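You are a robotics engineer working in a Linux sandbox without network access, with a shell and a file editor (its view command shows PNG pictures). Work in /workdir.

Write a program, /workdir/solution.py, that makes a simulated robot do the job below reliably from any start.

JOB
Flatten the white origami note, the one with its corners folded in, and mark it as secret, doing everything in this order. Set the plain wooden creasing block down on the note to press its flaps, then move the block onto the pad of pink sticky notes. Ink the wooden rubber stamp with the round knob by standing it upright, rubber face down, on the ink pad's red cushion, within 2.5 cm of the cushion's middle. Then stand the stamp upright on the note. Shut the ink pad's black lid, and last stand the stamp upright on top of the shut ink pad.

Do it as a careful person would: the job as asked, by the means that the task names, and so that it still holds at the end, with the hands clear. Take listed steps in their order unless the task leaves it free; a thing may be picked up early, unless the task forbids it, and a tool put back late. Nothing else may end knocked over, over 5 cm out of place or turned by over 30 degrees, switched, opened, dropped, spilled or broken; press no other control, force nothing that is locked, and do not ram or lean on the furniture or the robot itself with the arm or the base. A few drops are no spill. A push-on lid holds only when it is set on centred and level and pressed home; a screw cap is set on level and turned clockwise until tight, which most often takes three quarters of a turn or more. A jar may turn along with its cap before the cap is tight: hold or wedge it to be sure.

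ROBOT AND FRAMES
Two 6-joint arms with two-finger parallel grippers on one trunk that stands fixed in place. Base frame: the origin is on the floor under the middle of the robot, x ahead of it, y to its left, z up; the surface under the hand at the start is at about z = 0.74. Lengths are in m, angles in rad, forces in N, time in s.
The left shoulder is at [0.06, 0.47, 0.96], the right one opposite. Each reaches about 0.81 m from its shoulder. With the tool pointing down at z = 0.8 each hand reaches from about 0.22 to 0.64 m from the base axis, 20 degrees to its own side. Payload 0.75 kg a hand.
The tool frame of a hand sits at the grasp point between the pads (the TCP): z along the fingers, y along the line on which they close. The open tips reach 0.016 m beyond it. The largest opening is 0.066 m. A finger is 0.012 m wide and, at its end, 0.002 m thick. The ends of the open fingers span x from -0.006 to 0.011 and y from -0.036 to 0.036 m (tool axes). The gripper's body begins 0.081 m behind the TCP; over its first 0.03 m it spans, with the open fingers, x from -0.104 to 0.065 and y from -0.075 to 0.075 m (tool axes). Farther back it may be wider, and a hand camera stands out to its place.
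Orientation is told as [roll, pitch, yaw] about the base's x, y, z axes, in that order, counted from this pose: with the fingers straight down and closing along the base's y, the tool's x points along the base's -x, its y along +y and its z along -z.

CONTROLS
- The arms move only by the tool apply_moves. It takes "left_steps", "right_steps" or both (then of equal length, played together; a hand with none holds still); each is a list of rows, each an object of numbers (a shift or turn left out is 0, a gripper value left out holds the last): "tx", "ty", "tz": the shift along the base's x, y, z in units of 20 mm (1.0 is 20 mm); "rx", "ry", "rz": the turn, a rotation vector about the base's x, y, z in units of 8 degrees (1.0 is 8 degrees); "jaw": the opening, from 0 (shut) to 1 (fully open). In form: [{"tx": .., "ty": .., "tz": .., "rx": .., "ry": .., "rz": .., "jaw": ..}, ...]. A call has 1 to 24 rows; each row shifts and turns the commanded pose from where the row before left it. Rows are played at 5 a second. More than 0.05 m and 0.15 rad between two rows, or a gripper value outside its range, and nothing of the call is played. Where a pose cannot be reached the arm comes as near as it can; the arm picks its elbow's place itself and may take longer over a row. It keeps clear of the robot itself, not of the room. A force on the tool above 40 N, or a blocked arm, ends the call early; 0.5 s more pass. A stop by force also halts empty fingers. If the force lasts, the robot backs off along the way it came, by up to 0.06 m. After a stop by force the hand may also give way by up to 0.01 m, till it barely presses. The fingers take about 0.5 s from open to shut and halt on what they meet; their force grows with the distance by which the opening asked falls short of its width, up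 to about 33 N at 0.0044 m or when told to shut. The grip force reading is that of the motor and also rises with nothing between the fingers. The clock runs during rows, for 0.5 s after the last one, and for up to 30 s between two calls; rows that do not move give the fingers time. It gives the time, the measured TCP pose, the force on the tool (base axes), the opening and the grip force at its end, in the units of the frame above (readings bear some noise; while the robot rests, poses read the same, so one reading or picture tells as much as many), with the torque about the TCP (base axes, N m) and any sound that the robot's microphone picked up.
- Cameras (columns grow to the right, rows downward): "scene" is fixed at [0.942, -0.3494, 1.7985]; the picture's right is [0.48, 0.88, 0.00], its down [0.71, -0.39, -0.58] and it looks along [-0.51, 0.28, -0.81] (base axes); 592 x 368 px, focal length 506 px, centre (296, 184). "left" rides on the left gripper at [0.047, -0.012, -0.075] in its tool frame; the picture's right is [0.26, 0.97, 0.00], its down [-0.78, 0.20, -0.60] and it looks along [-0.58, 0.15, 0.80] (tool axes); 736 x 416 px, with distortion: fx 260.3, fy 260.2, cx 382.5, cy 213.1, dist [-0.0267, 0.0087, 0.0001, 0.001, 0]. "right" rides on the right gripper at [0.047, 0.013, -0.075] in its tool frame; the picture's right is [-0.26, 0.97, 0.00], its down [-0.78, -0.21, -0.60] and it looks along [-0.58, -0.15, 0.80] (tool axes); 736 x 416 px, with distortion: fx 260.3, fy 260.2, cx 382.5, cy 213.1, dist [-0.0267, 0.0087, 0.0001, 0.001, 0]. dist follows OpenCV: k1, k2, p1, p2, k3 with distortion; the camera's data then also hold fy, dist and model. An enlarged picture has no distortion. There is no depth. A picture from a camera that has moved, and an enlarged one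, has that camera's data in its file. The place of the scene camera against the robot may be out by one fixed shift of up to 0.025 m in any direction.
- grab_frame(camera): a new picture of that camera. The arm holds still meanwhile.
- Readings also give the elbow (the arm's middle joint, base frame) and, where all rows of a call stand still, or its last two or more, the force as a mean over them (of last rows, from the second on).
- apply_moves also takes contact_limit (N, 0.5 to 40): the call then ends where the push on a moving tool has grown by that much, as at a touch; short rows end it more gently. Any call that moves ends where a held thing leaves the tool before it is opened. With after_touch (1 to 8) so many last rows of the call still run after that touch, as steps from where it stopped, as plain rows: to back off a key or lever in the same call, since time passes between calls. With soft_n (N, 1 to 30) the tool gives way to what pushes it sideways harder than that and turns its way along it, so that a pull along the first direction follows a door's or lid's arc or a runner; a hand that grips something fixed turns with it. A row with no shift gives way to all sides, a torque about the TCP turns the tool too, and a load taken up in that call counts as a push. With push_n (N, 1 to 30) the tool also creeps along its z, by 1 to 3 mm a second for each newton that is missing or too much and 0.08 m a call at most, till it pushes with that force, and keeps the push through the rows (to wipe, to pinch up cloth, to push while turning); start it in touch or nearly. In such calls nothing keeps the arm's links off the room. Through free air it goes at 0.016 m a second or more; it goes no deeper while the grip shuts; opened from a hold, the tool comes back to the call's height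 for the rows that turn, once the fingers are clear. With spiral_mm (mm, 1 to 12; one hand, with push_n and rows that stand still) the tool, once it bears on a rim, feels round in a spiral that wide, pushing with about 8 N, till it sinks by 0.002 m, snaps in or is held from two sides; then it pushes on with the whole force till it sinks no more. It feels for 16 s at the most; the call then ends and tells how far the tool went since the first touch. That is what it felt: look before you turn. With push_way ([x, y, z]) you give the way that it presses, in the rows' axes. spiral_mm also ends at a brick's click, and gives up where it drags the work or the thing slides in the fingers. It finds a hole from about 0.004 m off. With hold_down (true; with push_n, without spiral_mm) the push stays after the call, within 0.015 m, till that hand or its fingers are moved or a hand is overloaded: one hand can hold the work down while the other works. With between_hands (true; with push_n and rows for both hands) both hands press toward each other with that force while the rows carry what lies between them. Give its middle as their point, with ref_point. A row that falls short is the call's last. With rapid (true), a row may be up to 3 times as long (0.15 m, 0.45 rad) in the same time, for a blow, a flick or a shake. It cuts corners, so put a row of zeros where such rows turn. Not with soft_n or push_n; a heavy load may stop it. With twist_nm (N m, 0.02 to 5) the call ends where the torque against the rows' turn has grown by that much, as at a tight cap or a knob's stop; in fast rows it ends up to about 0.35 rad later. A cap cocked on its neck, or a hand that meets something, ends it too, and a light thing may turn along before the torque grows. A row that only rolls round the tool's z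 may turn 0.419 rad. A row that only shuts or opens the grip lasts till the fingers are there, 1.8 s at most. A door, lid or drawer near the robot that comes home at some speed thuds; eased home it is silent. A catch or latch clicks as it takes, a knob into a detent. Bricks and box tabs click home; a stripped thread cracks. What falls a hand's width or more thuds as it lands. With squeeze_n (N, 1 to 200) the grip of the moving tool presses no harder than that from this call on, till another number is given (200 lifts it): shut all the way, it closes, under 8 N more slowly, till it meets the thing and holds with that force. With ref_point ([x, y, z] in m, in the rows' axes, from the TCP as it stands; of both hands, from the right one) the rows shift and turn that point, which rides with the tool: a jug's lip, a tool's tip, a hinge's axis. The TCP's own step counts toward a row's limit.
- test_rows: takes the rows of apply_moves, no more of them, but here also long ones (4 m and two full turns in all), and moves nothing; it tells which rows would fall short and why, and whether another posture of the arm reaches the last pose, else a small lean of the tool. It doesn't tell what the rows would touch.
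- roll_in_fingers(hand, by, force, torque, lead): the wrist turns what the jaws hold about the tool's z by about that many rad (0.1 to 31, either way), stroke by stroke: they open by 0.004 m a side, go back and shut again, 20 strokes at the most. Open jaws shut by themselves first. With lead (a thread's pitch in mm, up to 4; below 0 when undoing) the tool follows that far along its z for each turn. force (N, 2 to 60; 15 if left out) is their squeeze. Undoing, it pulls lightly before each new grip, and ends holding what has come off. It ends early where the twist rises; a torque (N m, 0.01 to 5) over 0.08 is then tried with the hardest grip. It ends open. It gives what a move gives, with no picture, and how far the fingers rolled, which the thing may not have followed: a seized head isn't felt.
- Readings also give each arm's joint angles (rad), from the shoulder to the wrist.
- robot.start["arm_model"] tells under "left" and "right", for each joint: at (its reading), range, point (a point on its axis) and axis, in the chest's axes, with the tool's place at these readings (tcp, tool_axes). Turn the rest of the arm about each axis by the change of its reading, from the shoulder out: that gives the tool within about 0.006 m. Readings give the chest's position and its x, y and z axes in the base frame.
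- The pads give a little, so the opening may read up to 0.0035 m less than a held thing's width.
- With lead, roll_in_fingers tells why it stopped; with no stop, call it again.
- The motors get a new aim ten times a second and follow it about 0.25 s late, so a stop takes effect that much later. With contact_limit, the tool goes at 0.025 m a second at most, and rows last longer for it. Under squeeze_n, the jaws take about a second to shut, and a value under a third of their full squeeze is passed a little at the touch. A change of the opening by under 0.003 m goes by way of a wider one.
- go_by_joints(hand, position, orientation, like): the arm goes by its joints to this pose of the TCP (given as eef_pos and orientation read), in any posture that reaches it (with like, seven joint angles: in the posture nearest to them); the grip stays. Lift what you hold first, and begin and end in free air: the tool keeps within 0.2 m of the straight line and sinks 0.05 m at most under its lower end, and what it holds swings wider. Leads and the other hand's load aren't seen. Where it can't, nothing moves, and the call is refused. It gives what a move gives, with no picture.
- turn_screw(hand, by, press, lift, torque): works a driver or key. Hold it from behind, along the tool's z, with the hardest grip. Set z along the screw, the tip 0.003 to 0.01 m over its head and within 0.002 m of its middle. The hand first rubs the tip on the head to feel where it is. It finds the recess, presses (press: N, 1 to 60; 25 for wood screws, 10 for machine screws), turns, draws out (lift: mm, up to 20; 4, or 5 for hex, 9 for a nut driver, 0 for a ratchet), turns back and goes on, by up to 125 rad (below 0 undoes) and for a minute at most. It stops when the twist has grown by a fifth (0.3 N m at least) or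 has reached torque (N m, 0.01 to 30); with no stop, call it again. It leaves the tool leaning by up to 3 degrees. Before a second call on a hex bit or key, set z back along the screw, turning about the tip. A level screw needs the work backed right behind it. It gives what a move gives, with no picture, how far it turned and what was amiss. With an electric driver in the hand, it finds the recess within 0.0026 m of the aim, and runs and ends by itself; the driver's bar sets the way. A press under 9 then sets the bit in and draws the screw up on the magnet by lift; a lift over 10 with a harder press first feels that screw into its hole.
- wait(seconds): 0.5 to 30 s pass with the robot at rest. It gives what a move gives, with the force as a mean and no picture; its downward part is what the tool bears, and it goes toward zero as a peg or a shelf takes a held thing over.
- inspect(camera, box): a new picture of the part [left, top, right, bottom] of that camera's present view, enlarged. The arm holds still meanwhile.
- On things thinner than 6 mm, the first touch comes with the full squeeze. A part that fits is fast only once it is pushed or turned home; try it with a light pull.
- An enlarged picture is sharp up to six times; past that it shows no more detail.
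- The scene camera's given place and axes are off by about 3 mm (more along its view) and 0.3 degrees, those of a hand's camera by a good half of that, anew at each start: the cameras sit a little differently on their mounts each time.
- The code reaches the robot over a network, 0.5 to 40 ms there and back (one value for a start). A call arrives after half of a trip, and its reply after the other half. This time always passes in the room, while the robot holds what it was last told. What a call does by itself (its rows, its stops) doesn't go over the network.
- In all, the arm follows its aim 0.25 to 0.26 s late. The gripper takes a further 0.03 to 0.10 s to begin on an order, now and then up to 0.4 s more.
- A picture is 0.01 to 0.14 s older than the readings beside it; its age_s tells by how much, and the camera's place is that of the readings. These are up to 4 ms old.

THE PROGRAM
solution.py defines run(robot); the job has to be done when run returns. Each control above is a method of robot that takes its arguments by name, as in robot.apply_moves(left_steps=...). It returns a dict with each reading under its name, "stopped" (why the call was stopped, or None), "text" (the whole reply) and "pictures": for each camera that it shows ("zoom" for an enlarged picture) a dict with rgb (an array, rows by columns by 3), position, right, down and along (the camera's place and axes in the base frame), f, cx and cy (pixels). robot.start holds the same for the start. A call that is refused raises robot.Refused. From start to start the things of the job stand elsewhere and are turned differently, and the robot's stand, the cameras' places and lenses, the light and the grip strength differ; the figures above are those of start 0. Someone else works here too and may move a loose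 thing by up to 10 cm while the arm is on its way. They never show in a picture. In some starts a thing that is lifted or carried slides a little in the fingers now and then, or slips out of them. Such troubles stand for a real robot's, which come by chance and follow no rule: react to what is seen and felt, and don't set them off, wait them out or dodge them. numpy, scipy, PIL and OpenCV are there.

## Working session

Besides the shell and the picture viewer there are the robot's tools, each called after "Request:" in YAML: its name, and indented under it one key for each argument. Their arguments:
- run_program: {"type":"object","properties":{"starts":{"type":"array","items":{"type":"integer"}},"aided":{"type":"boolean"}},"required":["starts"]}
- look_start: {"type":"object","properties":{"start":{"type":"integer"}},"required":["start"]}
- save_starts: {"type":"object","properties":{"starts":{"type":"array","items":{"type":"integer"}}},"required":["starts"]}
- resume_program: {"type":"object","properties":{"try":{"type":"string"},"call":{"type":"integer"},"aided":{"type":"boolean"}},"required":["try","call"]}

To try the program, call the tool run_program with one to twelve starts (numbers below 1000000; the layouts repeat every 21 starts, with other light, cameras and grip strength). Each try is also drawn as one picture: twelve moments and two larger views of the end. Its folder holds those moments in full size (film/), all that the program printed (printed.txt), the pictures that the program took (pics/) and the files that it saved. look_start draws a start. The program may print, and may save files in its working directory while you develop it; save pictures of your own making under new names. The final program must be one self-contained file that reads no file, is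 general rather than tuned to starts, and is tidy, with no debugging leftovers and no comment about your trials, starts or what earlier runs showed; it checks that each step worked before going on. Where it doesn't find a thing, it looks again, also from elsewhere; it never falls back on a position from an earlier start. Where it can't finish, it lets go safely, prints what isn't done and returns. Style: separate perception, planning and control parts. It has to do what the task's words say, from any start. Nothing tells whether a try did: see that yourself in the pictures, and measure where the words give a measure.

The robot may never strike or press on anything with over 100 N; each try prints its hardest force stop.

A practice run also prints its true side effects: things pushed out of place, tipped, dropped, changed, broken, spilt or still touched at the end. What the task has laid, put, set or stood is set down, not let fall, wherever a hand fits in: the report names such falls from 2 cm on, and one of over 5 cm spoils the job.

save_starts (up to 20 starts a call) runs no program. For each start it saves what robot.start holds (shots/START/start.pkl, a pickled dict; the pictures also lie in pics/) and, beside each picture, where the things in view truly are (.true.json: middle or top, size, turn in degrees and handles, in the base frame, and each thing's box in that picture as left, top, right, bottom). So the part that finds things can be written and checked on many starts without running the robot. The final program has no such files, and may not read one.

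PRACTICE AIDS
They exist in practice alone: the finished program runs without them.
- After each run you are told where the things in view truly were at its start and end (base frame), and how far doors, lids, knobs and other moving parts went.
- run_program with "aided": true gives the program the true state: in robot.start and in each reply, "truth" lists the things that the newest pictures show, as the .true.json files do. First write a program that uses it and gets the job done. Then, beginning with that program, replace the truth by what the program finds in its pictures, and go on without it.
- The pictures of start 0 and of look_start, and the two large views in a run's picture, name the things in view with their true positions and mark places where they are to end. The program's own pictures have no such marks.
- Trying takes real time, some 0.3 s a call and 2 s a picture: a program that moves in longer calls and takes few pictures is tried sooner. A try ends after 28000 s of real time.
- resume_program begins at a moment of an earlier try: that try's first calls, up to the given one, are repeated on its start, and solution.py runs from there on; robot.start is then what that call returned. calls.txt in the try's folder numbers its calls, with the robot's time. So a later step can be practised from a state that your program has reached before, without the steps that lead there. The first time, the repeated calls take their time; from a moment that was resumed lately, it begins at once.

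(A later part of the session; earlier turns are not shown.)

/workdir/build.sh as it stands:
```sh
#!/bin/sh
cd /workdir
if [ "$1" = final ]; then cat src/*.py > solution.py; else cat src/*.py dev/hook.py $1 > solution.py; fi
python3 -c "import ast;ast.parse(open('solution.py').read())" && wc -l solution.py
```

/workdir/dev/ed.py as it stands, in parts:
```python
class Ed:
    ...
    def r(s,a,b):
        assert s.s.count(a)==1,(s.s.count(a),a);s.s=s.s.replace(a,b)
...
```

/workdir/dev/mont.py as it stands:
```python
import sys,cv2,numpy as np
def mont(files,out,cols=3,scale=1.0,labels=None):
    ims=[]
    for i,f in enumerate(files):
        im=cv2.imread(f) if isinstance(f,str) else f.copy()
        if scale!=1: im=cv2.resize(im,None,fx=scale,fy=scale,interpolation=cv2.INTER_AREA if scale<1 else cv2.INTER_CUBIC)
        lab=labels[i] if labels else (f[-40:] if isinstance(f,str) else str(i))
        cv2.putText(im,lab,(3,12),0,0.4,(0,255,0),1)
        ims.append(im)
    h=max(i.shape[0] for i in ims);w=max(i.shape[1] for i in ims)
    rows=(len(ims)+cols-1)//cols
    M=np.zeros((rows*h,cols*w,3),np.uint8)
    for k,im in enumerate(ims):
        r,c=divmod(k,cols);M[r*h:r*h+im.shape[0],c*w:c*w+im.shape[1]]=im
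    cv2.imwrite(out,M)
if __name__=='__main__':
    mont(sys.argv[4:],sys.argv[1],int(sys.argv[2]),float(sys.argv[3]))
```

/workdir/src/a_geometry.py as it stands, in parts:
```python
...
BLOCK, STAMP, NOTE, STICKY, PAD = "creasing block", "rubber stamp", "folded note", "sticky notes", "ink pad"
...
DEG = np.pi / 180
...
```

```bash
cd /workdir; cat src/d_control.py src/e_job.py
```

```text
# ======================================================================================
# Control
# ======================================================================================

ROW_UNITS = np.repeat([0.02, 8 * DEG], 3)
LONGEST_SHIFT, LONGEST_TURN, MOST_ROWS = 0.045, 0.14, 24
BRISK, STEADY, GENTLE = 0.035, 0.02, 0.008  # metres a row


class Arm:
    """Moves one arm to true poses, making up for the sag and the friction of its soft joints."""
    # Each joint trails its command: by a sag, and by its friction in the way it last turned. Both grow with load.
    SAG_PER_LEVER = np.array([0, -46, -24, 0, 0, 0]) / 1000
    FRICTION, FRICTION_PER_LEVER = np.array([[2.3, 8, 5.5, 2, 2.3, 2.8], [0, 21, 0, 0, 0, 0]]) / 1000

    def __init__(self, rig, side):
        self.rig, self.side, self.chain = rig, side, rig.calibration.chains[side]
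        self.slack = np.zeros(6)  # where each joint's command stands within its friction band, from -1 to 1

    @property
    def offsets(self):
        return self.rig.calibration.offsets[self.side]

    @property
    def reading(self):
        return self.chain.posture(self.rig.readings[f"{self.side}_joint angles"])

    @property
    def posture(self):
        return self.reading + self.offsets

    @property
    def tool(self):
        return self.chain.tool(self.posture)

    @property
    def opening(self):
        return max(self.rig.readings[f"{self.side}_opening"], 0.0)

    def follow(self, postures, pace):
        """Move through postures, starting and ending softly."""
        path = np.vstack([self.reading, postures - self.offsets])
        tools = self.chain.tool(path)
        efforts = [max(norm(b[:3, 3] - a[:3, 3]) / pace, max(norm(turn_between(a, b)), abs(swing).max()) / (4 * pace))
                   for a, b, swing in zip(tools, tools[1:], np.diff(path, axis=0))]
        progress = np.append(0, np.cumsum(efforts))
        count = int(np.ceil(progress[-1])) + 1
        speeds = np.minimum(np.minimum(np.arange(count), np.arange(count)[::-1]) + 1, 2)
        marks = np.append(0, np.cumsum(speeds)) / speeds.sum() * progress[-1]
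        path = np.column_stack([np.interp(marks, progress, joint) for joint in path.T])
        slacks, turning = [self.slack], np.ptp(path, axis=0) > 0.0015
        for swing in np.diff(path, axis=0):
            slacks.append(np.clip(slacks[-1] + turning * swing / 0.0007, -1, 1))
        self.slack = slacks[-1]
        commands = self._commands(path, np.array(slacks))
        self._play([row for a, b in zip(commands, commands[1:]) for row in self._rows(a, b)])

    def reach(self, tool, pace=GENTLE, tolerance=0.002):
        """Go straight to a pose nearby and correct what is left over."""
        for _ in range(4):
            if norm(tool[:3, 3] - self.tool[:3, 3]) < tolerance and norm(turn_between(self.tool, tool)) < 1.5 * DEG:
                break
            self.follow(self.chain.solve(tool), pace)

    def lower_till_borne(self, tool, step=0.003):
        """Come down on a pose in small steps till the hand no longer follows, then take the pressure off."""
        self.reach(shift(0, 0, 3 * step) @ tool, tolerance=0.003)
        self.follow(self.chain.solve(shift(0, 0, -2 * step) @ self.tool), GENTLE)
        surplus = 0.0
        for _ in range(10):
            height = self.tool[Z, 3]
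            self.follow(self.chain.solve(shift(0, 0, -step) @ self.tool), GENTLE)
            sunk = height - self.tool[Z, 3]
            surplus = surplus + step - sunk if sunk < 0.75 * step else 0.0
            if sunk < 0.5 * step and surplus > (0.004 if height < tool[Z, 3] + step else 0.007):
                return self._play(self._rows(np.eye(4), shift(0, 0, surplus)))
        raise Setback(f"nothing bears the {self.side} hand")

    def set_opening(self, opening, rows=5):
        self._play([{"jaw": float(np.clip(width / FULL_OPENING, 0, 1))}
                    for width in np.linspace(self.opening, opening, rows + 1)[1:]] + [{"tz": 0.0}])

    def _commands(self, readings, slacks):
        """The tool poses to command so that the joints come to these readings."""
        _, fore, tool = self.chain.links(readings)
        outward = turn(Z, readings[:, 0])[:, :3, X]
        elbow = ((fore[:, :3, 3] - self.chain.shoulder) * outward).sum(1)
        hand = ((self.chain.wrist(tool) + 0.4 * self.chain.hand * tool[:, :3, Z]) * outward).sum(1)
        levers = np.zeros_like(readings)
        levers[:, 1], levers[:, 2] = hand + 0.3 * elbow, hand - elbow
        friction = self.FRICTION + self.FRICTION_PER_LEVER * levers
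        return self.chain.tool(readings + self.SAG_PER_LEVER * levers + friction * slacks)

    @staticmethod
    def _rows(start, end):
        move = np.append(end[:3, 3] - start[:3, 3], turn_between(start, end))
        count = int(max(norm(move[:3]) / LONGEST_SHIFT, norm(move[3:]) / LONGEST_TURN)) + 1
        return [dict(zip(("tx", "ty", "tz", "rx", "ry", "rz"), map(float, move / count / ROW_UNITS)))] * count

    def _play(self, rows):
        for start in range(0, len(rows), MOST_ROWS):
            reply = self.rig.call("apply_moves", **{f"{self.side}_steps": rows[start:start + MOST_ROWS]})
            if reply["stopped"]:
                raise Setback(f"the {self.side} arm was stopped: {reply['stopped']}")


class Rig:
    """The robot: its latest readings, its arms and its cameras."""

    def __init__(self, robot):
        self.robot, self.readings = robot, dict(robot.start)
        chest = np.array(robot.start["chest position"])
        chains = {side: Chain(robot.start["arm_model"][side], chest) for side in ("left", "right")}
        self.calibration = Calibration(chains)
        self.arms = {side: Arm(self, side) for side in chains}

    def call(self, control, **arguments):
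        try:
            reply = getattr(self.robot, control)(**arguments)
        except self.robot.Refused as refusal:
            raise Setback(f"{control} was refused: {refusal}") from refusal
        self.readings.update(reply)
        return reply

    def shoot(self, camera, part=None):
        """A new picture from a camera, or an enlarged one of a part of its view."""
        if part is None:
            picture = self.call("grab_frame", camera=camera)["pictures"][camera]
        else:
            picture = self.call("inspect", camera=camera, box=[int(edge) for edge in part])["pictures"]["zoom"]
        view = View.from_picture(picture, [])
        return Shot(camera, view, view.pose, {side: arm.reading for side, arm in self.arms.items()},
                    {side: arm.opening for side, arm in self.arms.items()})


# ======================================================================================
# The job
# ======================================================================================

ATTEMPTS = 8
HELD_OPENING = {STAMP: (0.022, 0.034), BLOCK: (0.017, 0.042)}
PLACING_TOLERANCE = {NOTE: 0.045, STICKY: 0.022, PAD: 0.019}


@dataclass
class Load:
    """A thing in a hand, with the tool's pose in its frame and the pose that it was taken from."""
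    arm: Arm
    name: str
    grasp: np.ndarray
    origin: np.ndarray


def differ(first, second, distance, angle):
    return norm(first[:3, 3] - second[:3, 3]) > distance or norm(turn_between(first, second)) > angle


class Job:
    def __init__(self, robot):
        self.world, self.rig = World(), Rig(robot)
        self.arms = self.rig.arms
        self.eyes, self.planner = Eyes(self.rig, self.world), Planner(self.world, self.arms)
        eye = np.array(robot.start["pictures"]["scene"]["position"])
        self.parking = {side: self.planner.parking(side, eye) for side in self.arms}
        self.load = None

    def steps(self):
        return [("find the things on the desk", self.survey),
                ("set the block on the note", partial(self.put, BLOCK, NOTE)),
                ("move the block on to the sticky notes", partial(self.put, BLOCK, STICKY)),
                ("ink the stamp", partial(self.put, STAMP, PAD)),
                ("stand the stamp on the note", partial(self.put, STAMP, NOTE, inked=True)),
                ("shut the ink pad", self.shut_lid),
                ("stand the stamp on the shut ink pad", partial(self.put, STAMP, PAD, inked=True)),
                ("check that all has stayed in place", self.check_result)]

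    def persist(self, step):
        """Carry out a step, starting it afresh after each setback."""
        for _ in range(ATTEMPTS):
            try:
                self.free_hands()
                return step()
            except Setback as setback:
                print(f"Trying again, as {setback}.")
        raise Impossible("too many attempts went wrong")

    # Steps

    def survey(self):
        """Find the things, and from them the errors of the arms' joints and of the scene camera."""
        self.park()
        scene = self.rig.shoot("scene")
        proofs = [proof for name in THINGS if (proof := self.eyes.seek(scene, name))]
        if len(proofs) < 2:
            raise Setback("the scene camera shows too few of the things")
        middle = np.mean([pose[:3, 3] for pose in self.world.poses.values()], axis=0)
        shots = []
        for side, arm in self.arms.items():
            for tool in self.planner.lookouts(side, middle):
                self.travel(arm, tool)
                shots.append(self.rig.shoot(side))
        agreement = self.rig.calibration.fit([scene] + proofs + shots, self.world)
        if min(agreement.values()) < 0.55:
            raise Setback("the cameras do not agree on where the things are")
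        self.world.clutter = find_pencil_pot([self.rig.calibration.view(shot) for shot in [scene] + shots], self.world)
        for name in THINGS:
            if name not in self.world.poses:
                self.find(name)

    def put(self, name, target, inked=False):
        """Set a thing down on a target and let go. An inked stamp is left on the desk on its way only if it must be."""
        for _ in range(4):
            self.eyes.review()
            for thing in (name, target):
                if thing not in self.world.poses:
                    self.find(thing)
            plan = self.planner.transfer(name, target, self.eyes.bare_desk, stopover_cost=40 if inked else 4)
            arm = self.arms[plan.side]
            self.pick(arm, name, plan.grasp)
            self.set_down(self.bring(target, plan.stopover))
            self.rig.call("wait", seconds=1)
            self.find(name, arm)
            if plan.stopover is None:
                if inked and target == NOTE:
                    self.eyes.read_state(NOTE, arm.side)
                self.find(target, arm)
                if self.rests_on(name, target):
                    return
        raise Setback(f"the {name} does not rest on the {target}")

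    def shut_lid(self):
        self.eyes.review()
        side, stroke = self.planner.lid_stroke()
        arm, expected = self.arms[side], self.world.poses[PAD]
        self.travel(arm, at_height(stroke[0], TRAVEL_HEIGHT))
        self.find(PAD, arm)
        if differ(self.world.poses[PAD], expected, 0.012, 8 * DEG):
            raise Setback(f"the {PAD} has moved")
        stroke = self.world.poses[PAD] @ inv(expected) @ stroke
        arm.set_opening(0.002, rows=2)
        arm.reach(at_height(stroke[0], TRAVEL_HEIGHT), tolerance=0.004)
        arm.reach(stroke[0], STEADY, tolerance=0.004)
        arm.follow(arm.chain.solve(stroke[1:-1]), GENTLE)
        arm.lower_till_borne(stroke[-1])
        self.free_hands()
        if not self.eyes.read_state(PAD, side) or self.world.lid_angle > 0:
            raise Setback("the lid is not seen to be shut")

    def check_result(self):
        self.park()
        for name, target in ((BLOCK, STICKY), (STAMP, PAD)):
            self.find(name)
            self.find(target)
            if not self.rests_on(name, target):
                self.put(name, target, inked=name == STAMP)

    def rests_on(self, name, target):
        pose = self.world.poses[name]
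        return gap(pose, self.world.poses[target]) < PLACING_TOLERANCE[target] and (name == BLOCK or lean(pose) < 10 * DEG)

    # Looking

    def find(self, name, arm=None):
        """Locate a thing: from where the arms are, then with them out of the way, then with them over the desk."""
        if self.eyes.locate(name, arm and arm.side):
            return
        if self.load:
            raise Setback(f"the {name} is out of sight")
        self.park()
        if self.eyes.locate(name):
            return
        last_place = self.world.poses[name][:3, 3] if name in self.world.poses else work_grid(0.1, DESK_Z).mean((0, 1))
        for side in self.arms:
            for tool in self.planner.lookouts(side, last_place):
                self.travel(self.arms[side], tool)
                if self.eyes.locate(name, side):
                    return
        raise Impossible(f"the {name} is nowhere to be seen")

    # Moving and handling

    def travel(self, arm, tool):
        self.park(but=arm)
        route = self.planner.route(arm.side, tool, self.load and self.load.name)
        arm.follow(route, STEADY if self.load else BRISK)

    def park(self, but=None):
        for side, arm in self.arms.items():
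            if arm is not but and differ(arm.tool, self.parking[side], 0.05, 20 * DEG):
                arm.follow(self.planner.route(side, self.parking[side]), BRISK)

    def pick(self, arm, name, grasp):
        """Come down on a thing, looking at it on the way, grip it and lift it."""
        expected = self.world.poses[name]
        self.travel(arm, at_height(expected @ grasp, TRAVEL_HEIGHT))
        self.find(name, arm)
        for rise in (0.035, 0, 0):
            if differ(self.world.poses[name], expected, 0.015, 12 * DEG) or gap(arm.tool, expected @ grasp) > 0.04:
                raise Setback(f"the {name} has moved")
            arm.reach(shift(0, 0, rise) @ self.world.poses[name] @ grasp, STEADY if rise else GENTLE)
            if rise:
                self.find(name, arm)
                arm.set_opening(APPROACH_OPENING[name], rows=1)
            else:
                self.eyes.confirm(self.eyes.view(arm.side), name, NEAR_HAND)
        origin = self.world.poses[name]
        arm.set_opening(0)
        self.load = Load(arm, name, grasp, origin)
        self.check_grip()
        lifted = hover_over(name, origin, grasp)
        arm.follow(arm.chain.solve(at_height(lifted, KNOB_HEIGHT + CARRY_HEIGHT) if name == STAMP else lifted), GENTLE)

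    def check_grip(self):
        narrowest, widest = HELD_OPENING[self.load.name]
        if not narrowest < self.load.arm.opening < widest:
            raise Setback(f"the {self.load.name} is not held properly")

    def inspect_load(self):
        load = self.load
        self.check_grip()
        load.grasp = self.eyes.in_hand(load.arm.side, load.name, load.arm.tool, load.grasp)
        self.world.poses[load.name] = load.arm.tool @ inv(load.grasp)

    def bring(self, target, stopover):
        """Carry the load till it hangs over its goal, whatever has shifted meanwhile; gives that goal."""
        load, side = self.load, self.load.arm.side
        self.inspect_load()
        for _ in range(5):
            if stopover is None:
                goals = goals_on(self.world, load.name, target)
            else:
                goals = stopover[None], np.zeros(1)
            goal = self.planner.goal(side, load.name, load.grasp, goals)
            if goal is None:
                raise Setback(f"the {target} is out of reach with this grip")
            aim, expected = hover_over(load.name, goal, load.grasp), self.world.poses[target]
            self.travel(load.arm, aim)
            self.inspect_load()
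            if stopover is None:
                self.find(target, load.arm)
                goal = self.world.poses[target] @ inv(expected) @ goal
            if not differ(hover_over(load.name, goal, load.grasp), aim, 0.01, 8 * DEG):
                return goal
        raise Setback(f"the {load.name} does not come to rest over the {target}")

    def set_down(self, goal):
        load = self.load
        load.arm.reach(hover_over(load.name, goal, load.grasp), tolerance=0.005)
        load.arm.lower_till_borne(goal @ load.grasp)
        self.world.poses[load.name], self.load = goal, None
        load.arm.set_opening(APPROACH_OPENING[load.name])
        self.free_hands()

    def free_hands(self):
        """Put back what is still held, open the hands and raise them clear of the things."""
        load = self.load
        if load and load.arm.opening > 0.008:
            if gap(load.arm.tool, load.origin @ load.grasp) > 0.01:
                self.travel(load.arm, hover_over(load.name, load.origin, load.grasp))
            load.arm.lower_till_borne(load.origin @ load.grasp)
            load.arm.set_opening(APPROACH_OPENING[load.name])
        if load:
            self.load = None
            del self.world.poses[load.name]
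        for arm in self.arms.values():
            if arm.tool[Z, 3] < DESK_Z + TRAVEL_HEIGHT - 0.02:
                arm.follow(arm.chain.solve(np.linspace(arm.tool, at_height(arm.tool, TRAVEL_HEIGHT), 4)), STEADY)
            if arm.opening < FULL_OPENING - 0.004:
                arm.set_opening(FULL_OPENING, rows=2)


def run(robot):
    job = Job(robot)
    remaining = job.steps()
    try:
        while remaining:
            job.persist(remaining[0][1])
            remaining.pop(0)
    except Impossible as reason:
        print(f"Stopped, as {reason}. Not done: {'; '.join(title for title, _ in remaining)}.")
    try:
        job.persist(job.park)
    except Impossible:
        print("Not done: move the hands clear.")
```

```bash
cd /workdir; cat dev/hook.py dev/tr.sh dev/ed.py dev/t_plan.py dev/pics.py; ls dev runs
```

```text
# ---- development trace ----
import pickle as _pk, time as _tm, traceback as _tb, copy as _cp
_L=[];_T={};_F=[];_st={'n':0,'pic':0,'clock':0}
def _say(*a): _F.append(f"{_st['clock']:6.1f} c{_st['n']} p{_st['pic']} "+' '.join(str(x) for x in a))
def _mm(v): return np.round(np.asarray(v)*1e3,1).tolist()
def _dg(v): return np.round(np.degrees(v),1).tolist()
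def _tp(t):
    if 'own_corners' in t:
        oc=np.array(t['own_corners']);x=oc[2]-oc[3];yaw=np.arctan2(x[1],x[0]);m=(oc[2]+oc[3])/2
        if (np.array(t['centre'])-m)@turn(Z,yaw)[:3,1]<0: yaw+=np.pi
        return shift(m[0],m[1],0.74)@turn(Z,yaw)@shift(0,.001,0)
    return shift(t['centre'][0],t['centre'][1],t['foot_top_z'][0])@turn(Z,t['yaw']*DEG)
def _err(n,p):
    if n not in _T or p is None: return ''
    t=_tp(_T[n]);sym={STICKY:90,STAMP:180}.get(n,360)
    return f"err {_mm(p[:3,3]-t[:3,3])} yaw {(np.degrees(turn_between(t,p)[2])+sym/2)%sym-sym/2:.0f} lean {np.degrees(lean(p)):.0f}/{_T[n].get('tilt')}"
def _wrap(o,n,post=None,pre=None):
    f=o[n] if isinstance(o,dict) else getattr(o,n)
    def g(*a,**k):
        c=pre(*a,**k) if pre else None
        t=_tm.process_time();r=f(*a,**k);_st['dt']=_tm.process_time()-t
        if post:
            try: post(r,c,*a,**k)
            except Exception: _say('HOOK',_tb.format_exc())
        return r
    if isinstance(o,dict): o[n]=g
    else: setattr(o,n,g)
def _call(r,c,s,control,**k):
    _st['n']+=1;_st['clock']=r.get('clock',_st['clock'])
    for t in r.get('truth',[]): _T[t['name']]=t
    if r.get('pictures'): _st['pic']+=1
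    _L.append(dict(kind='call',control=control,args=k,reply={x:y for x,y in r.items() if x not in('truth','pictures')},slack={h:a.slack.copy() for h,a in s.arms.items()},ctx=_st.get('ctx')))
    snd=[(x,y) for x,y in r.items() if 'sound' in x or 'hear' in x]
    if snd or r.get('stopped'): _say('EVENT',snd,r.get('stopped'))
_wrap(Rig,'call',_call)
def _shoot(r,c,s,camera,part=None):
    r.view.tag=(_st['pic'],camera+('Z' if part is not None else ''))
    _L.append(dict(kind='shot',id=_st['pic'],camera=camera,rgb=r.view.rgb,focal=r.view.focal,centre=r.view.centre,read_pose=r.read_pose,postures=r.postures,openings=r.openings,truth=dict(_T)))
_wrap(Rig,'shoot',_shoot)
def _vs(v): return dict(id=v.tag[0],pose=v.pose,parts=[(x.corners,x.planes,x.radius) for x in v.robot_parts])
def _ws(w): return dict(poses=dict(w.poses),lid=w.lid_angle,clutter=[x.corners for x in w.clutter])
def _sg(fn):
    def post(r,c,view,world,name,*a,**k):
        _st['depth']-=1
        if _st['depth'] or not hasattr(view,'tag'): return
        _L.append(dict(kind=fn,view=_vs(view),world=_ws(world),name=name,a=a,k=k,res=(r.pose,r.support,r.fill,r.shown)))
        if fn!='search_at' or view.tag[1][-1]=='Z': _say('  ',fn,view.tag,name[-5:],f'{r.score:.2f} (s{r.support:.2f} f{r.fill:.2f} v{r.shown:.2f})',_err(name,r.pose),'T' if k.get('toppled') else '',
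            f"d {_mm((inv(a[0])@r.pose@a[1])[:3,3])} {_dg(turn_between(np.eye(4),inv(a[0])@r.pose@a[1]))}" if fn=='find_in_hand' else '','' if r.sure else 'UNSURE')
    def pre(*a,**k): _st['depth']=_st.get('depth',0)+1
    _wrap(globals(),fn,post,pre)
for _n in('track','search_at','find_in_hand'): _sg(_n)
def _fol(r,c,s,p,pace):
    t=s.chain.tool(np.atleast_2d(p)[-1]);_L.append(dict(kind='follow',side=s.side,target=np.atleast_2d(p)[-1]-s.offsets,start=c[1],end=s.reading))
    _say('    mv',s.side[0],'by',_mm(t[:3,3]-c[0][:3,3]),'miss',_mm(s.tool[:3,3]-t[:3,3]),_dg(norm(turn_between(t,s.tool))),'z',_mm(s.tool[2,3]-.74),'F',s.rig.readings[s.side+'_contact_force'],'op',_mm(s.opening))
_wrap(Arm,'follow',_fol,lambda s,*a:(s.tool,s.reading))
_wrap(Arm,'set_opening',lambda r,c,s,o,**k:_say('    jaw',s.side[0],o,'->',_mm(s.opening),s.rig.readings[s.side+'_gripper_force'],'drift',_mm(s.tool[:3,3]-c[:3,3])),lambda s,*a,**k:s.tool)
_wrap(Arm,'lower_till_borne',lambda r,c,s,t,**k:(_st.update(ctx=None),_say('   borne at',_mm(s.tool[:3,3]-t[:3,3]))),lambda *a,**k:_st.update(ctx='lower'))
_wrap(Calibration,'fit',lambda r,c,s,shots,w:_say('CAL',r,{h:_dg(o) for h,o in s.offsets.items()},_mm(s.scene_error),f"{_st['dt']:.0f}s",[_err(n,p) for n,p in w.poses.items()]))
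_wrap(globals(),'find_pencil_pot',lambda r,c,*a:_say('POT',r and _mm(r[0].middle[:2]-_T.get('pencil pot',{}).get('centre',[0,0])[:2])))
_wrap(Planner,'transfer',lambda r,c,s,n,t,*a,**k:_say('PLAN',n,'->',t,r.side,f'cost {r.cost:.1f} tilt {np.degrees(np.arccos(-r.grasp[2,2])):.0f} side {np.degrees(np.arcsin(r.grasp[2,1])):.0f}','' if r.stopover is None else f'STOPOVER {_mm(r.stopover[:2,3])}'))
_wrap(Eyes,'read_state',lambda r,c,s,*a:_say('STATE',a,r,s.world.note_colour,_dg(s.world.lid_angle),_T.get('ink pad lid',{}).get('now')))
_print=print
def print(*a): _say('PRINT',*a);_print(*a)
_run=run
def run(robot):
    for t in robot.start.get('truth',[]): _T[t['name']]=t
    try: _run(robot)
    except Exception: print(_tb.format_exc())
    _say('END',f'cpu {_tm.process_time():.0f}')
    open('trace.txt','w').write('\n'.join(_F)+'\n')
    _pk.dump(dict(log=[{k:v for k,v in e.items() if k!='rgb'} for e in _L],start={k:v for k,v in robot.start.items() if k!='pictures'}),open('log.pkl','wb'))
#!/bin/sh
# run from to [grep]
sed 's/, /,/g; s/  */ /g; s/np.float64//g' /workdir/runs/$1/trace.txt | awk -v a=${2:-0} -v b=${3:-9999} '$1>=a && $1<=b' | grep -E "${4:-.}" | cut -c1-${W:-170}
class Ed:
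    def __init__(s,n):
        import glob;s.p=glob.glob(f'/workdir/src/{n}_*.py')[0] if len(n)==1 else n;s.s=open(s.p).read()
    def __enter__(s): return s
    def __exit__(s,t,*a):
        if t is None: open(s.p,'w').write(s.s)
    def r(s,a,b):
        assert s.s.count(a)==1,(s.s.count(a),a);s.s=s.s.replace(a,b)
    def all(s,a,b):
        assert a in s.s,a;s.s=s.s.replace(a,b)
    def between(s,a,b,new):
        assert s.s.count(a)==1,(s.s.count(a),a);i=s.s.index(a);j=s.s.index(b,i+1) if b else len(s.s);s.s=s.s[:i]+new+s.s[j:]
from common import *
class FA:
    def __init__(s,ch): s.chain=ch;s.offsets=np.zeros(6);s.opening=0.06
    @property
    def tool(s): return s.chain.tool(s.posture)
def world_of(s):
    st,T=shot(s)
    for s2 in (s+21,):
        if s2<40:
            for k,v in shot(s2)[1].items(): T.setdefault(k,v)
    w=World({n:true_pose(T[n]) for n in THINGS})
    foot=np.r_[T['pencil pot']['centre'][:2],0.74]
    w.clutter=[lathe(((0.03,0),(0.03,0.095)),12).moved(shift(*foot)),lathe(((0.03,0.095),(0.064,0.175)),12).moved(shift(*foot))]
    return st,w
def desc(g): return f'tilt{np.degrees(np.arccos(-g[2,2])):.0f}/side{np.degrees(np.arcsin(g[2,1])):.0f}'
def sim(s,w,st,verbose=True):
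    C=chains(st);A={h:FA(C[h]) for h in C};P=Planner(w,A);eye=np.array(st['pictures']['scene']['position']);out=[]
    park={h:C[h].solve(P.parking(h,eye)) for h in C}
    for h in C: A[h].posture=park[h]
    def use(h):
        for o in C:
            if o!=h: A[o].posture=P.route(o,C[o].tool(park[o]))[-1]
    t0=time.time()
    try:
      for n,t,sc in [(BLOCK,NOTE,4),(BLOCK,STICKY,4),(STAMP,PAD,4),(STAMP,NOTE,40),(None,None,0),(STAMP,PAD,40)]:
        if n is None:
            h,tools=P.lid_stroke();use(h);A[h].opening=0;A[h].posture=P.route(h,at_height(tools[0],.13))[-1];A[h].opening=.06;w.lid_angle=0
            out.append(f'lid {h[0]} {desc(tools[0])} hook{tools[0][:3,2]@w.poses[PAD][:3,1]:.1f} s{strain(A[h],tools).max():.1f}');continue
        for k in range(4):
            p=P.transfer(n,t,lambda x:np.ones(len(x)),sc);h=p.side;use(h)
            A[h].posture=P.route(h,shift(0,0,.01)@hover_over(n,w.poses[n],p.grasp))[-1]
            A[h].posture=C[h].solve(hover_over(n,w.poses[n],p.grasp));w.poses[n]=A[h].tool@inv(p.grasp);A[h].opening=.03
            g=p.stopover if p.stopover is not None else P.goal(h,n,p.grasp,goals_on(w,n,t))
            r=P.route(h,hover_over(n,g,p.grasp),n);A[h].posture=r[-1];w.poses[n]=g;A[h].opening=.06
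            hi=max(underside(n,x@inv(p.grasp)) for x in C[h].tool(r))-.74
            out.append(f"{n[-5]}>{'desk' if p.stopover is not None else t[-4:]} {h[0]} {p.cost:.1f} {desc(p.grasp)} h{hi*100:.0f}".replace('/side-0','').replace('/side0','').replace('tilt','t'))
            if p.stopover is None: break
    except Setback as e: out.append('!!! '+str(e))
    if verbose or '!!!' in out[-1]: print(s,f'{time.time()-t0:.0f}s',' | '.join(out),flush=True)
if __name__=='__main__':
  for s in map(int,sys.argv[1:]) if sys.argv[1:] else range(21):
    st,w=world_of(s);sim(s,w,st)
import sys,glob,os
sys.path.insert(0,'/workdir/dev')
from mont import mont
def files(run):
    f=[x for x in glob.glob(f'/workdir/runs/{run}/pics/*.png') if not os.path.basename(x).startswith('000_')]
    return [None]+sorted(f,key=lambda x:int(os.path.basename(x).split('_')[0]))
if __name__=='__main__':
    fs=[];ls=[]
    for a in sys.argv[3:]:
        if not a.isdigit(): run=a;F=files(run);print(run,len(F)-1);continue
        fs.append(F[int(a)]);ls.append(f'{run} p{a}')
    mont(fs,'/workdir/dev/v/m1.png',int(sys.argv[1]),float(sys.argv[2]),ls)
dev:
an1.py
an2.py
an3.py
an4.py
col.py
common.py
ed.py
fric.py
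fric2.py
fric3.py
fric4.py
herr.pkl
herr.py
herr.txt
hook.py
jfit.py
kin0.py
mont.py
pics.py
shape.py
t_cal.py
t_plan.py
t_scene.py
tr.sh
v
vis0.py
x_knob.py
x_note.py

runs:
003_start7
004_start14
004_start15
004_start20
004_start5
005_start0
005_start5
006_start0
006_start3
006_start4
007_start2
```

```bash
cd /workdir; cat > /tmp/e1.py <<'E'
from ed import Ed
with Ed('b') as e:
    e.r('np.arange(0, 181, 10) * DEG), NOTE','np.r_[0, 30:181:10] * DEG), NOTE')
with Ed('e') as e:
    e.r('STAMP: (0.022, 0.034)','STAMP: (0.018, 0.034)')
E
PYTHONPATH=dev python3 /tmp/e1.py; ./build.sh; cat dev/common.py; cd dev; timeout 550 python3 t_plan.py 1 6 8 11 13 14
```

```text
1698 solution.py
import glob,json,pickle,sys,types,time
import numpy as np,cv2
sys.path.insert(0,'/workdir/dev')
from mont import mont
S=types.ModuleType('sol');sys.modules['sol']=S
for f in sorted(glob.glob('/workdir/src/*.py')): exec(compile(open(f).read(),f,'exec'),S.__dict__)
from sol import *
np.set_printoptions(precision=2,suppress=True,linewidth=220)
def true_pose(t):
    if 'own_corners' in t:
        oc=np.array(t['own_corners']);x=oc[2]-oc[3];yaw=np.arctan2(x[1],x[0]);m=(oc[2]+oc[3])/2
        if (np.array(t['centre'])-m)@turn(Z,yaw)[:3,1]<0: yaw+=np.pi
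        return shift(m[0],m[1],0.74)@turn(Z,yaw)@shift(0,.001,0)
    return shift(t['centre'][0],t['centre'][1],t['foot_top_z'][0])@turn(Z,t['yaw']*DEG)
def shot(s):
    st=pickle.load(open(f'/workdir/shots/{s}/start.pkl','rb'));T={}
    for c in ['scene','left','right']:
        for t in json.load(open(f'/workdir/shots/{s}/pics/000_{c}.true.json'))['things']: T.setdefault(t['name'],t)
    return st,T
def chains(st): return {h:Chain(st['arm_model'][h],np.array(st['chest position'])) for h in('left','right')}
def parts(C,r,m=0.012): return [x.grown(m) for h in C for x in C[h].solids(C[h].posture(r[h+'_joint angles']),r[h+'_opening'])]
def bgr(v,g=0.7): return (255*(v.rgb[...,::-1]/255.)**g).astype(np.uint8).copy()
def draw(im,v,shape,pose,col=(0,255,0),k=1,solids=None,n=120):
    for _,P,N in outline(v,shape,pose,n):
        W=carry(pose,P);sh=v.shows(W,solids) if solids is not None else v.frames(W)
        for u in v.project(W[sh]): cv2.circle(im,tuple(np.round((u+.5)*k-.5).astype(int)),1,col,-1)
def yawerr(a,b,sym=360): return (np.degrees(turn_between(b,a)[2])+sym/2)%sym-sym/2
1 14s !!! the right hand has no clear way
6 6s b>note r 5.8 t31/side-10 h4 | b>otes l 0.8 t20 h4 | s> pad l 3.8 t50 h6 | s>note l 2.4 t50 h4 | lid l tilt40/side0 hook0.0 s1.1 | s> pad l 1.2 t40 h4
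8 19s b>note r 6.5 t20/side-20 h4 | b>otes r 0.2 t0 h4 | s> pad l 0.7 t20 h4 | s>note l 3.0 t41/side12 h6 | lid l tilt0/side0 hook0.0 s0.0 | s> pad l 1.7 t40 h4
11 24s b>note r 6.4 t41/side-10 h4 | b>otes l 1.6 t30 h4 | s> pad r 2.8 t40 h11 | s>note l 1.4 t40 h4 | lid l tilt30/side0 hook-0.0 s0.8 | s> pad l 1.3 t40 h4
13 8s b>note r 2.8 t20 h4 | b>otes l 1.5 t30 h4 | s> pad r 1.0 t30 h4 | s>note r 1.4 t32/side12 h4 | lid l tilt30/side0 hook0.0 s0.1 | s> pad r 1.3 t40 h4
14 8s b>note r 0.1 t10 h4 | b>otes l 0.8 t20 h4 | s> pad r 4.7 t51/side12 h4 | s>note l 0.5 t20 h4 | lid l tilt30/side0 hook0.2 s1.3 | s> pad l 0.3 t20 h4
```

Request:
run_program:
  starts: [0,3,6]
  aided: true

```text
start 0: the program ran to its end; ended at 196 s after 164 calls; force stops 0; side effects: none; picture: runs/008_start0/film.png
truly, at the start (base frame, m): creasing block middle [0.469, -0.259, 0.752], turned 123.0 degrees; folded note middle [0.319, -0.135, 0.744], its own corners [[0.331, -0.103, 0.761], [0.314, -0.169, 0.76], [0.292, -0.272, 0.752], [0.362, -0.002, 0.751]], 58% lying open; sticky notes middle [0.4, 0.11, 0.745], turned 53.0 degrees; rubber stamp middle [0.525, -0.189, 0.777], turned -135.0 degrees; ink pad middle [0.53, 0.068, 0.746], turned -11.0 degrees; ink pad lid middle [0.54, 0.117, 0.784], turned to 100.1 degrees (shut 0.0, open 178.0); pencil middle [0.402, -0.417, 0.827], turned -134.0 degrees; colored pencil middle [0.396, -0.422, 0.826], turned -135.0 degrees; colored pencil middle [0.39, -0.428, 0.827], turned -136.0 degrees; pencil pot middle [0.383, -0.409, 0.788], turned -135.0 degrees; eraser middle [0.354, -0.443, 0.749], turned -79.0 degrees; tape spool middle [0.333, -0.491, 0.784], turned -65.0 degrees; tape roll middle [0.332,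 -0.487, 0.783], turned -65.0 degrees; tape dispenser middle [0.333, -0.49, 0.768], turned -65.0 degrees; pen cap middle [0.286, -0.486, 0.745], turned 157.0 degrees; letter sheet middle [0.668, 0.287, 0.74], its own corners [[0.637, 0.46, 0.74], [0.492, 0.3, 0.74], [0.7, 0.113, 0.74], [0.844, 0.273, 0.74]], 100% lying open
truly, at the end (base frame, m): creasing block middle [0.399, 0.115, 0.762], turned 99.0 degrees; folded note middle [0.32, -0.129, 0.744], its own corners [[0.333, -0.098, 0.761], [0.315, -0.164, 0.76], [0.29, -0.266, 0.751], [0.367, 0.003, 0.751]], 58% lying open; sticky notes middle [0.4, 0.11, 0.745], turned 53.0 degrees; rubber stamp middle [0.525, -0.189, 0.777], turned -135.0 degrees; ink pad middle [0.53, 0.068, 0.746], turned -11.0 degrees; ink pad lid middle [0.54, 0.117, 0.784], turned to 100.1 degrees (shut 0.0, open 178.0); colored pencil middle [0.39, -0.428, 0.827], turned -136.0 degrees; colored pencil middle [0.396, -0.422, 0.826], turned -135.0 degrees; pencil middle [0.402, -0.417, 0.827], turned -134.0 degrees; pencil pot middle [0.383, -0.409, 0.788], turned -135.0 degrees; tape spool middle [0.333, -0.491, 0.784], turned -65.0 degrees; tape roll middle [0.332, -0.487, 0.783], turned -65.0 degrees; eraser middle [0.354, -0.443, 0.749], turned -79.0 degrees; tape dispenser middle [0.333, -0.49, 0.768], turned -65.0 degrees; pen cap middle [0.286, -0.486, 0.745], turned 157.0 degrees; black pen middle [0.263, -0.54, 0.745], turned 157.0 degrees
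truly, parts that move: ink pad lid turns from 0 (shut) to 178 (open) degrees: 100.1 at the start, 100.1 to 100.1 on the way, 100.1 at the end; crayon case lid turns from 0 (shut) to 115 (open) degrees: -0 at the start, -0 to -0 on the way, -0 at the end; hole punch lever turns from 0 (shut) to 27 (open) degrees: -0 at the start, -0 to -0 on the way, -0 at the end
Trying again, as the rubber stamp has moved.
Trying again, as the rubber stamp has moved.
Trying again, as the rubber stamp has moved.
Trying again, as the rubber stamp has moved.
Trying again, as the rubber stamp has moved.
Trying again, as the rubber stamp has moved.
Trying again, as the rubber stamp has moved.
Trying again, as the rubber stamp has moved.
Stopped, as too many attempts went wrong. Not done: ink the stamp; stand the stamp on the note; shut the ink pad; stand the stamp on the shut ink pad; check that all has stayed in place.

start 3: the program ran to its end; ended at 303 s after 123 calls; force stops 0; side effects: none; picture: runs/008_start3/film.png
truly, at the start (base frame, m): creasing block middle [0.426, -0.295, 0.752], turned -76.0 degrees; folded note middle [0.319, -0.135, 0.744], its own corners [[0.331, -0.103, 0.761], [0.314, -0.169, 0.76], [0.292, -0.272, 0.752], [0.362, -0.002, 0.751]], 58% lying open; sticky notes middle [0.518, 0.192, 0.745], turned 142.0 degrees; rubber stamp middle [0.626, -0.111, 0.777], turned -135.0 degrees; ink pad middle [0.486, 0.053, 0.746], turned 12.0 degrees; ink pad lid middle [0.475, 0.102, 0.784], turned to 100.1 degrees (shut 0.0, open 178.0); pencil middle [0.402, -0.417, 0.827], turned -134.0 degrees; colored pencil middle [0.396, -0.422, 0.826], turned -135.0 degrees; colored pencil middle [0.39, -0.428, 0.827], turned -136.0 degrees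; pencil pot middle [0.383, -0.409, 0.788], turned -135.0 degrees; eraser middle [0.354, -0.443, 0.749], turned -79.0 degrees; tape spool middle [0.333, -0.491, 0.784], turned -65.0 degrees; tape roll middle [0.332, -0.487, 0.783], turned -65.0 degrees; tape dispenser middle [0.333, -0.49, 0.768], turned -65.0 degrees; pen cap middle [0.286, -0.486, 0.745], turned 157.0 degrees
truly, at the end (base frame, m): creasing block middle [0.321, -0.134, 0.752], turned -104.0 degrees; folded note middle [0.32, -0.133, 0.741], its own corners [[0.335, -0.103, 0.74], [0.318, -0.166, 0.74], [0.292, -0.27, 0.743], [0.364, 0.0, 0.743]], 58% lying open; sticky notes middle [0.518, 0.192, 0.745], turned 142.0 degrees; rubber stamp middle [0.626, -0.111, 0.777], turned -135.0 degrees; ink pad middle [0.486, 0.053, 0.746], turned 12.0 degrees; ink pad lid middle [0.475, 0.102, 0.784], turned to 100.1 degrees (shut 0.0, open 178.0); colored pencil middle [0.39, -0.428, 0.827], turned -136.0 degrees; colored pencil middle [0.396, -0.422, 0.826], turned -135.0 degrees; pencil middle [0.402, -0.417, 0.827], turned -134.0 degrees; tape spool middle [0.333, -0.491, 0.784], turned -65.0 degrees; tape roll middle [0.332, -0.487, 0.783], turned -65.0 degrees; pencil pot middle [0.383, -0.409, 0.788], turned -135.0 degrees; tape dispenser middle [0.333, -0.49, 0.768], turned -65.0 degrees; eraser middle [0.354, -0.443, 0.749], turned -79.0 degrees; pen cap middle [0.286, -0.486, 0.745], turned 157.0 degrees; black pen middle [0.263, -0.54, 0.745], turned 157.0 degrees
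truly, parts that move: ink pad lid turns from 0 (shut) to 178 (open) degrees: 100.1 at the start, 100.1 to 100.1 on the way, 100.1 at the end; crayon case lid turns from 0 (shut) to 115 (open) degrees: -0 at the start, -0 to -0 on the way, -0 at the end
Trying again, as the creasing block has moved.
Trying again, as the creasing block has moved.
Trying again, as the creasing block has moved.
Trying again, as the creasing block has moved.
Trying again, as the creasing block has moved.
Trying again, as the creasing block has moved.
Trying again, as the creasing block has moved.
Trying again, as the creasing block has moved.
Stopped, as too many attempts went wrong. Not done: move the block on to the sticky notes; ink the stamp; stand the stamp on the note; shut the ink pad; stand the stamp on the shut ink pad; check that all has stayed in place.

start 6: the program ran to its end; ended at 259 s after 206 calls; force stops 0; side effects: note was pushed out of place; picture: runs/008_start6/film.png
truly, at the start (base frame, m): creasing block middle [0.289, -0.309, 0.752], turned 62.0 degrees; folded note middle [0.283, -0.1, 0.744], its own corners [[0.296, -0.068, 0.761], [0.279, -0.134, 0.76], [0.257, -0.237, 0.752], [0.327, 0.033, 0.751]], 58% lying open; sticky notes middle [0.434, 0.215, 0.745], turned 34.0 degrees; rubber stamp middle [0.499, -0.085, 0.777], turned -135.0 degrees; ink pad middle [0.591, 0.054, 0.746], turned -62.0 degrees; ink pad lid middle [0.636, 0.077, 0.784], turned to 100.1 degrees (shut 0.0, open 178.0); pencil middle [0.366, -0.381, 0.827], turned -134.0 degrees; colored pencil middle [0.361, -0.387, 0.826], turned -135.0 degrees; colored pencil middle [0.355, -0.393, 0.827], turned -136.0 degrees; pencil pot middle [0.348, -0.374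, 0.788], turned -135.0 degrees; eraser middle [0.319, -0.407, 0.749], turned -79.0 degrees; tape spool middle [0.298, -0.455, 0.784], turned -65.0 degrees; tape roll middle [0.296, -0.451, 0.783], turned -65.0 degrees; tape dispenser middle [0.297, -0.455, 0.768], turned -65.0 degrees; pen cap middle [0.251, -0.45, 0.745], turned 157.0 degrees; letter sheet middle [0.633, 0.322, 0.74], its own corners [[0.601, 0.495, 0.74], [0.457, 0.335, 0.74], [0.664, 0.148, 0.74], [0.809, 0.308, 0.74]], 100% lying open
truly, at the end (base frame, m): creasing block middle [0.436, 0.213, 0.762], turned 79.0 degrees; folded note middle [0.347, -0.091, 0.745], its own corners [[0.365, -0.061, 0.761], [0.323, -0.128, 0.787], [0.303, -0.224, 0.753], [0.409, 0.035, 0.751]], 59% lying open; sticky notes middle [0.434, 0.215, 0.745], turned 34.0 degrees; rubber stamp middle [0.291, -0.096, 0.777], turned -177.0 degrees; ink pad middle [0.592, 0.054, 0.746], turned -63.0 degrees; ink pad lid middle [0.636, 0.077, 0.784], turned to 100.1 degrees (shut 0.0, open 178.0); colored pencil middle [0.355, -0.393, 0.827], turned -136.0 degrees; colored pencil middle [0.361, -0.387, 0.826], turned -135.0 degrees; pencil middle [0.366, -0.381, 0.827], turned -134.0 degrees; pencil pot middle [0.348, -0.374, 0.788], turned -135.0 degrees; tape spool middle [0.298, -0.455, 0.784], turned -65.0 degrees; tape roll middle [0.296, -0.451, 0.783], turned -65.0 degrees; tape dispenser middle [0.297, -0.455, 0.768], turned -65.0 degrees; eraser middle [0.319, -0.407, 0.749], turned -79.0 degrees; pen cap middle [0.251, -0.45, 0.745], turned 157.0 degrees; black pen middle [0.228, -0.505, 0.745], turned 157.0 degrees
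truly, parts that move: ink pad lid turns from 0 (shut) to 178 (open) degrees: 100.1 at the start, 100.1 to 100.1 on the way, 100.1 at the end; crayon case lid turns from 0 (shut) to 115 (open) degrees: -0 at the start, -0 to -0 on the way, -0 at the end; hole punch lever turns from 0 (shut) to 27 (open) degrees: -0 at the start, -0 to -0 on the way, -0 at the end; embosser lever turns from 0 (shut) to 18 (open) degrees: -0 at the start, -0 to -0 on the way, -0 at the end
Stopped, as the folded note is nowhere to be seen. Not done: stand the stamp on the note; shut the ink pad; stand the stamp on the shut ink pad; check that all has stayed in place.
```

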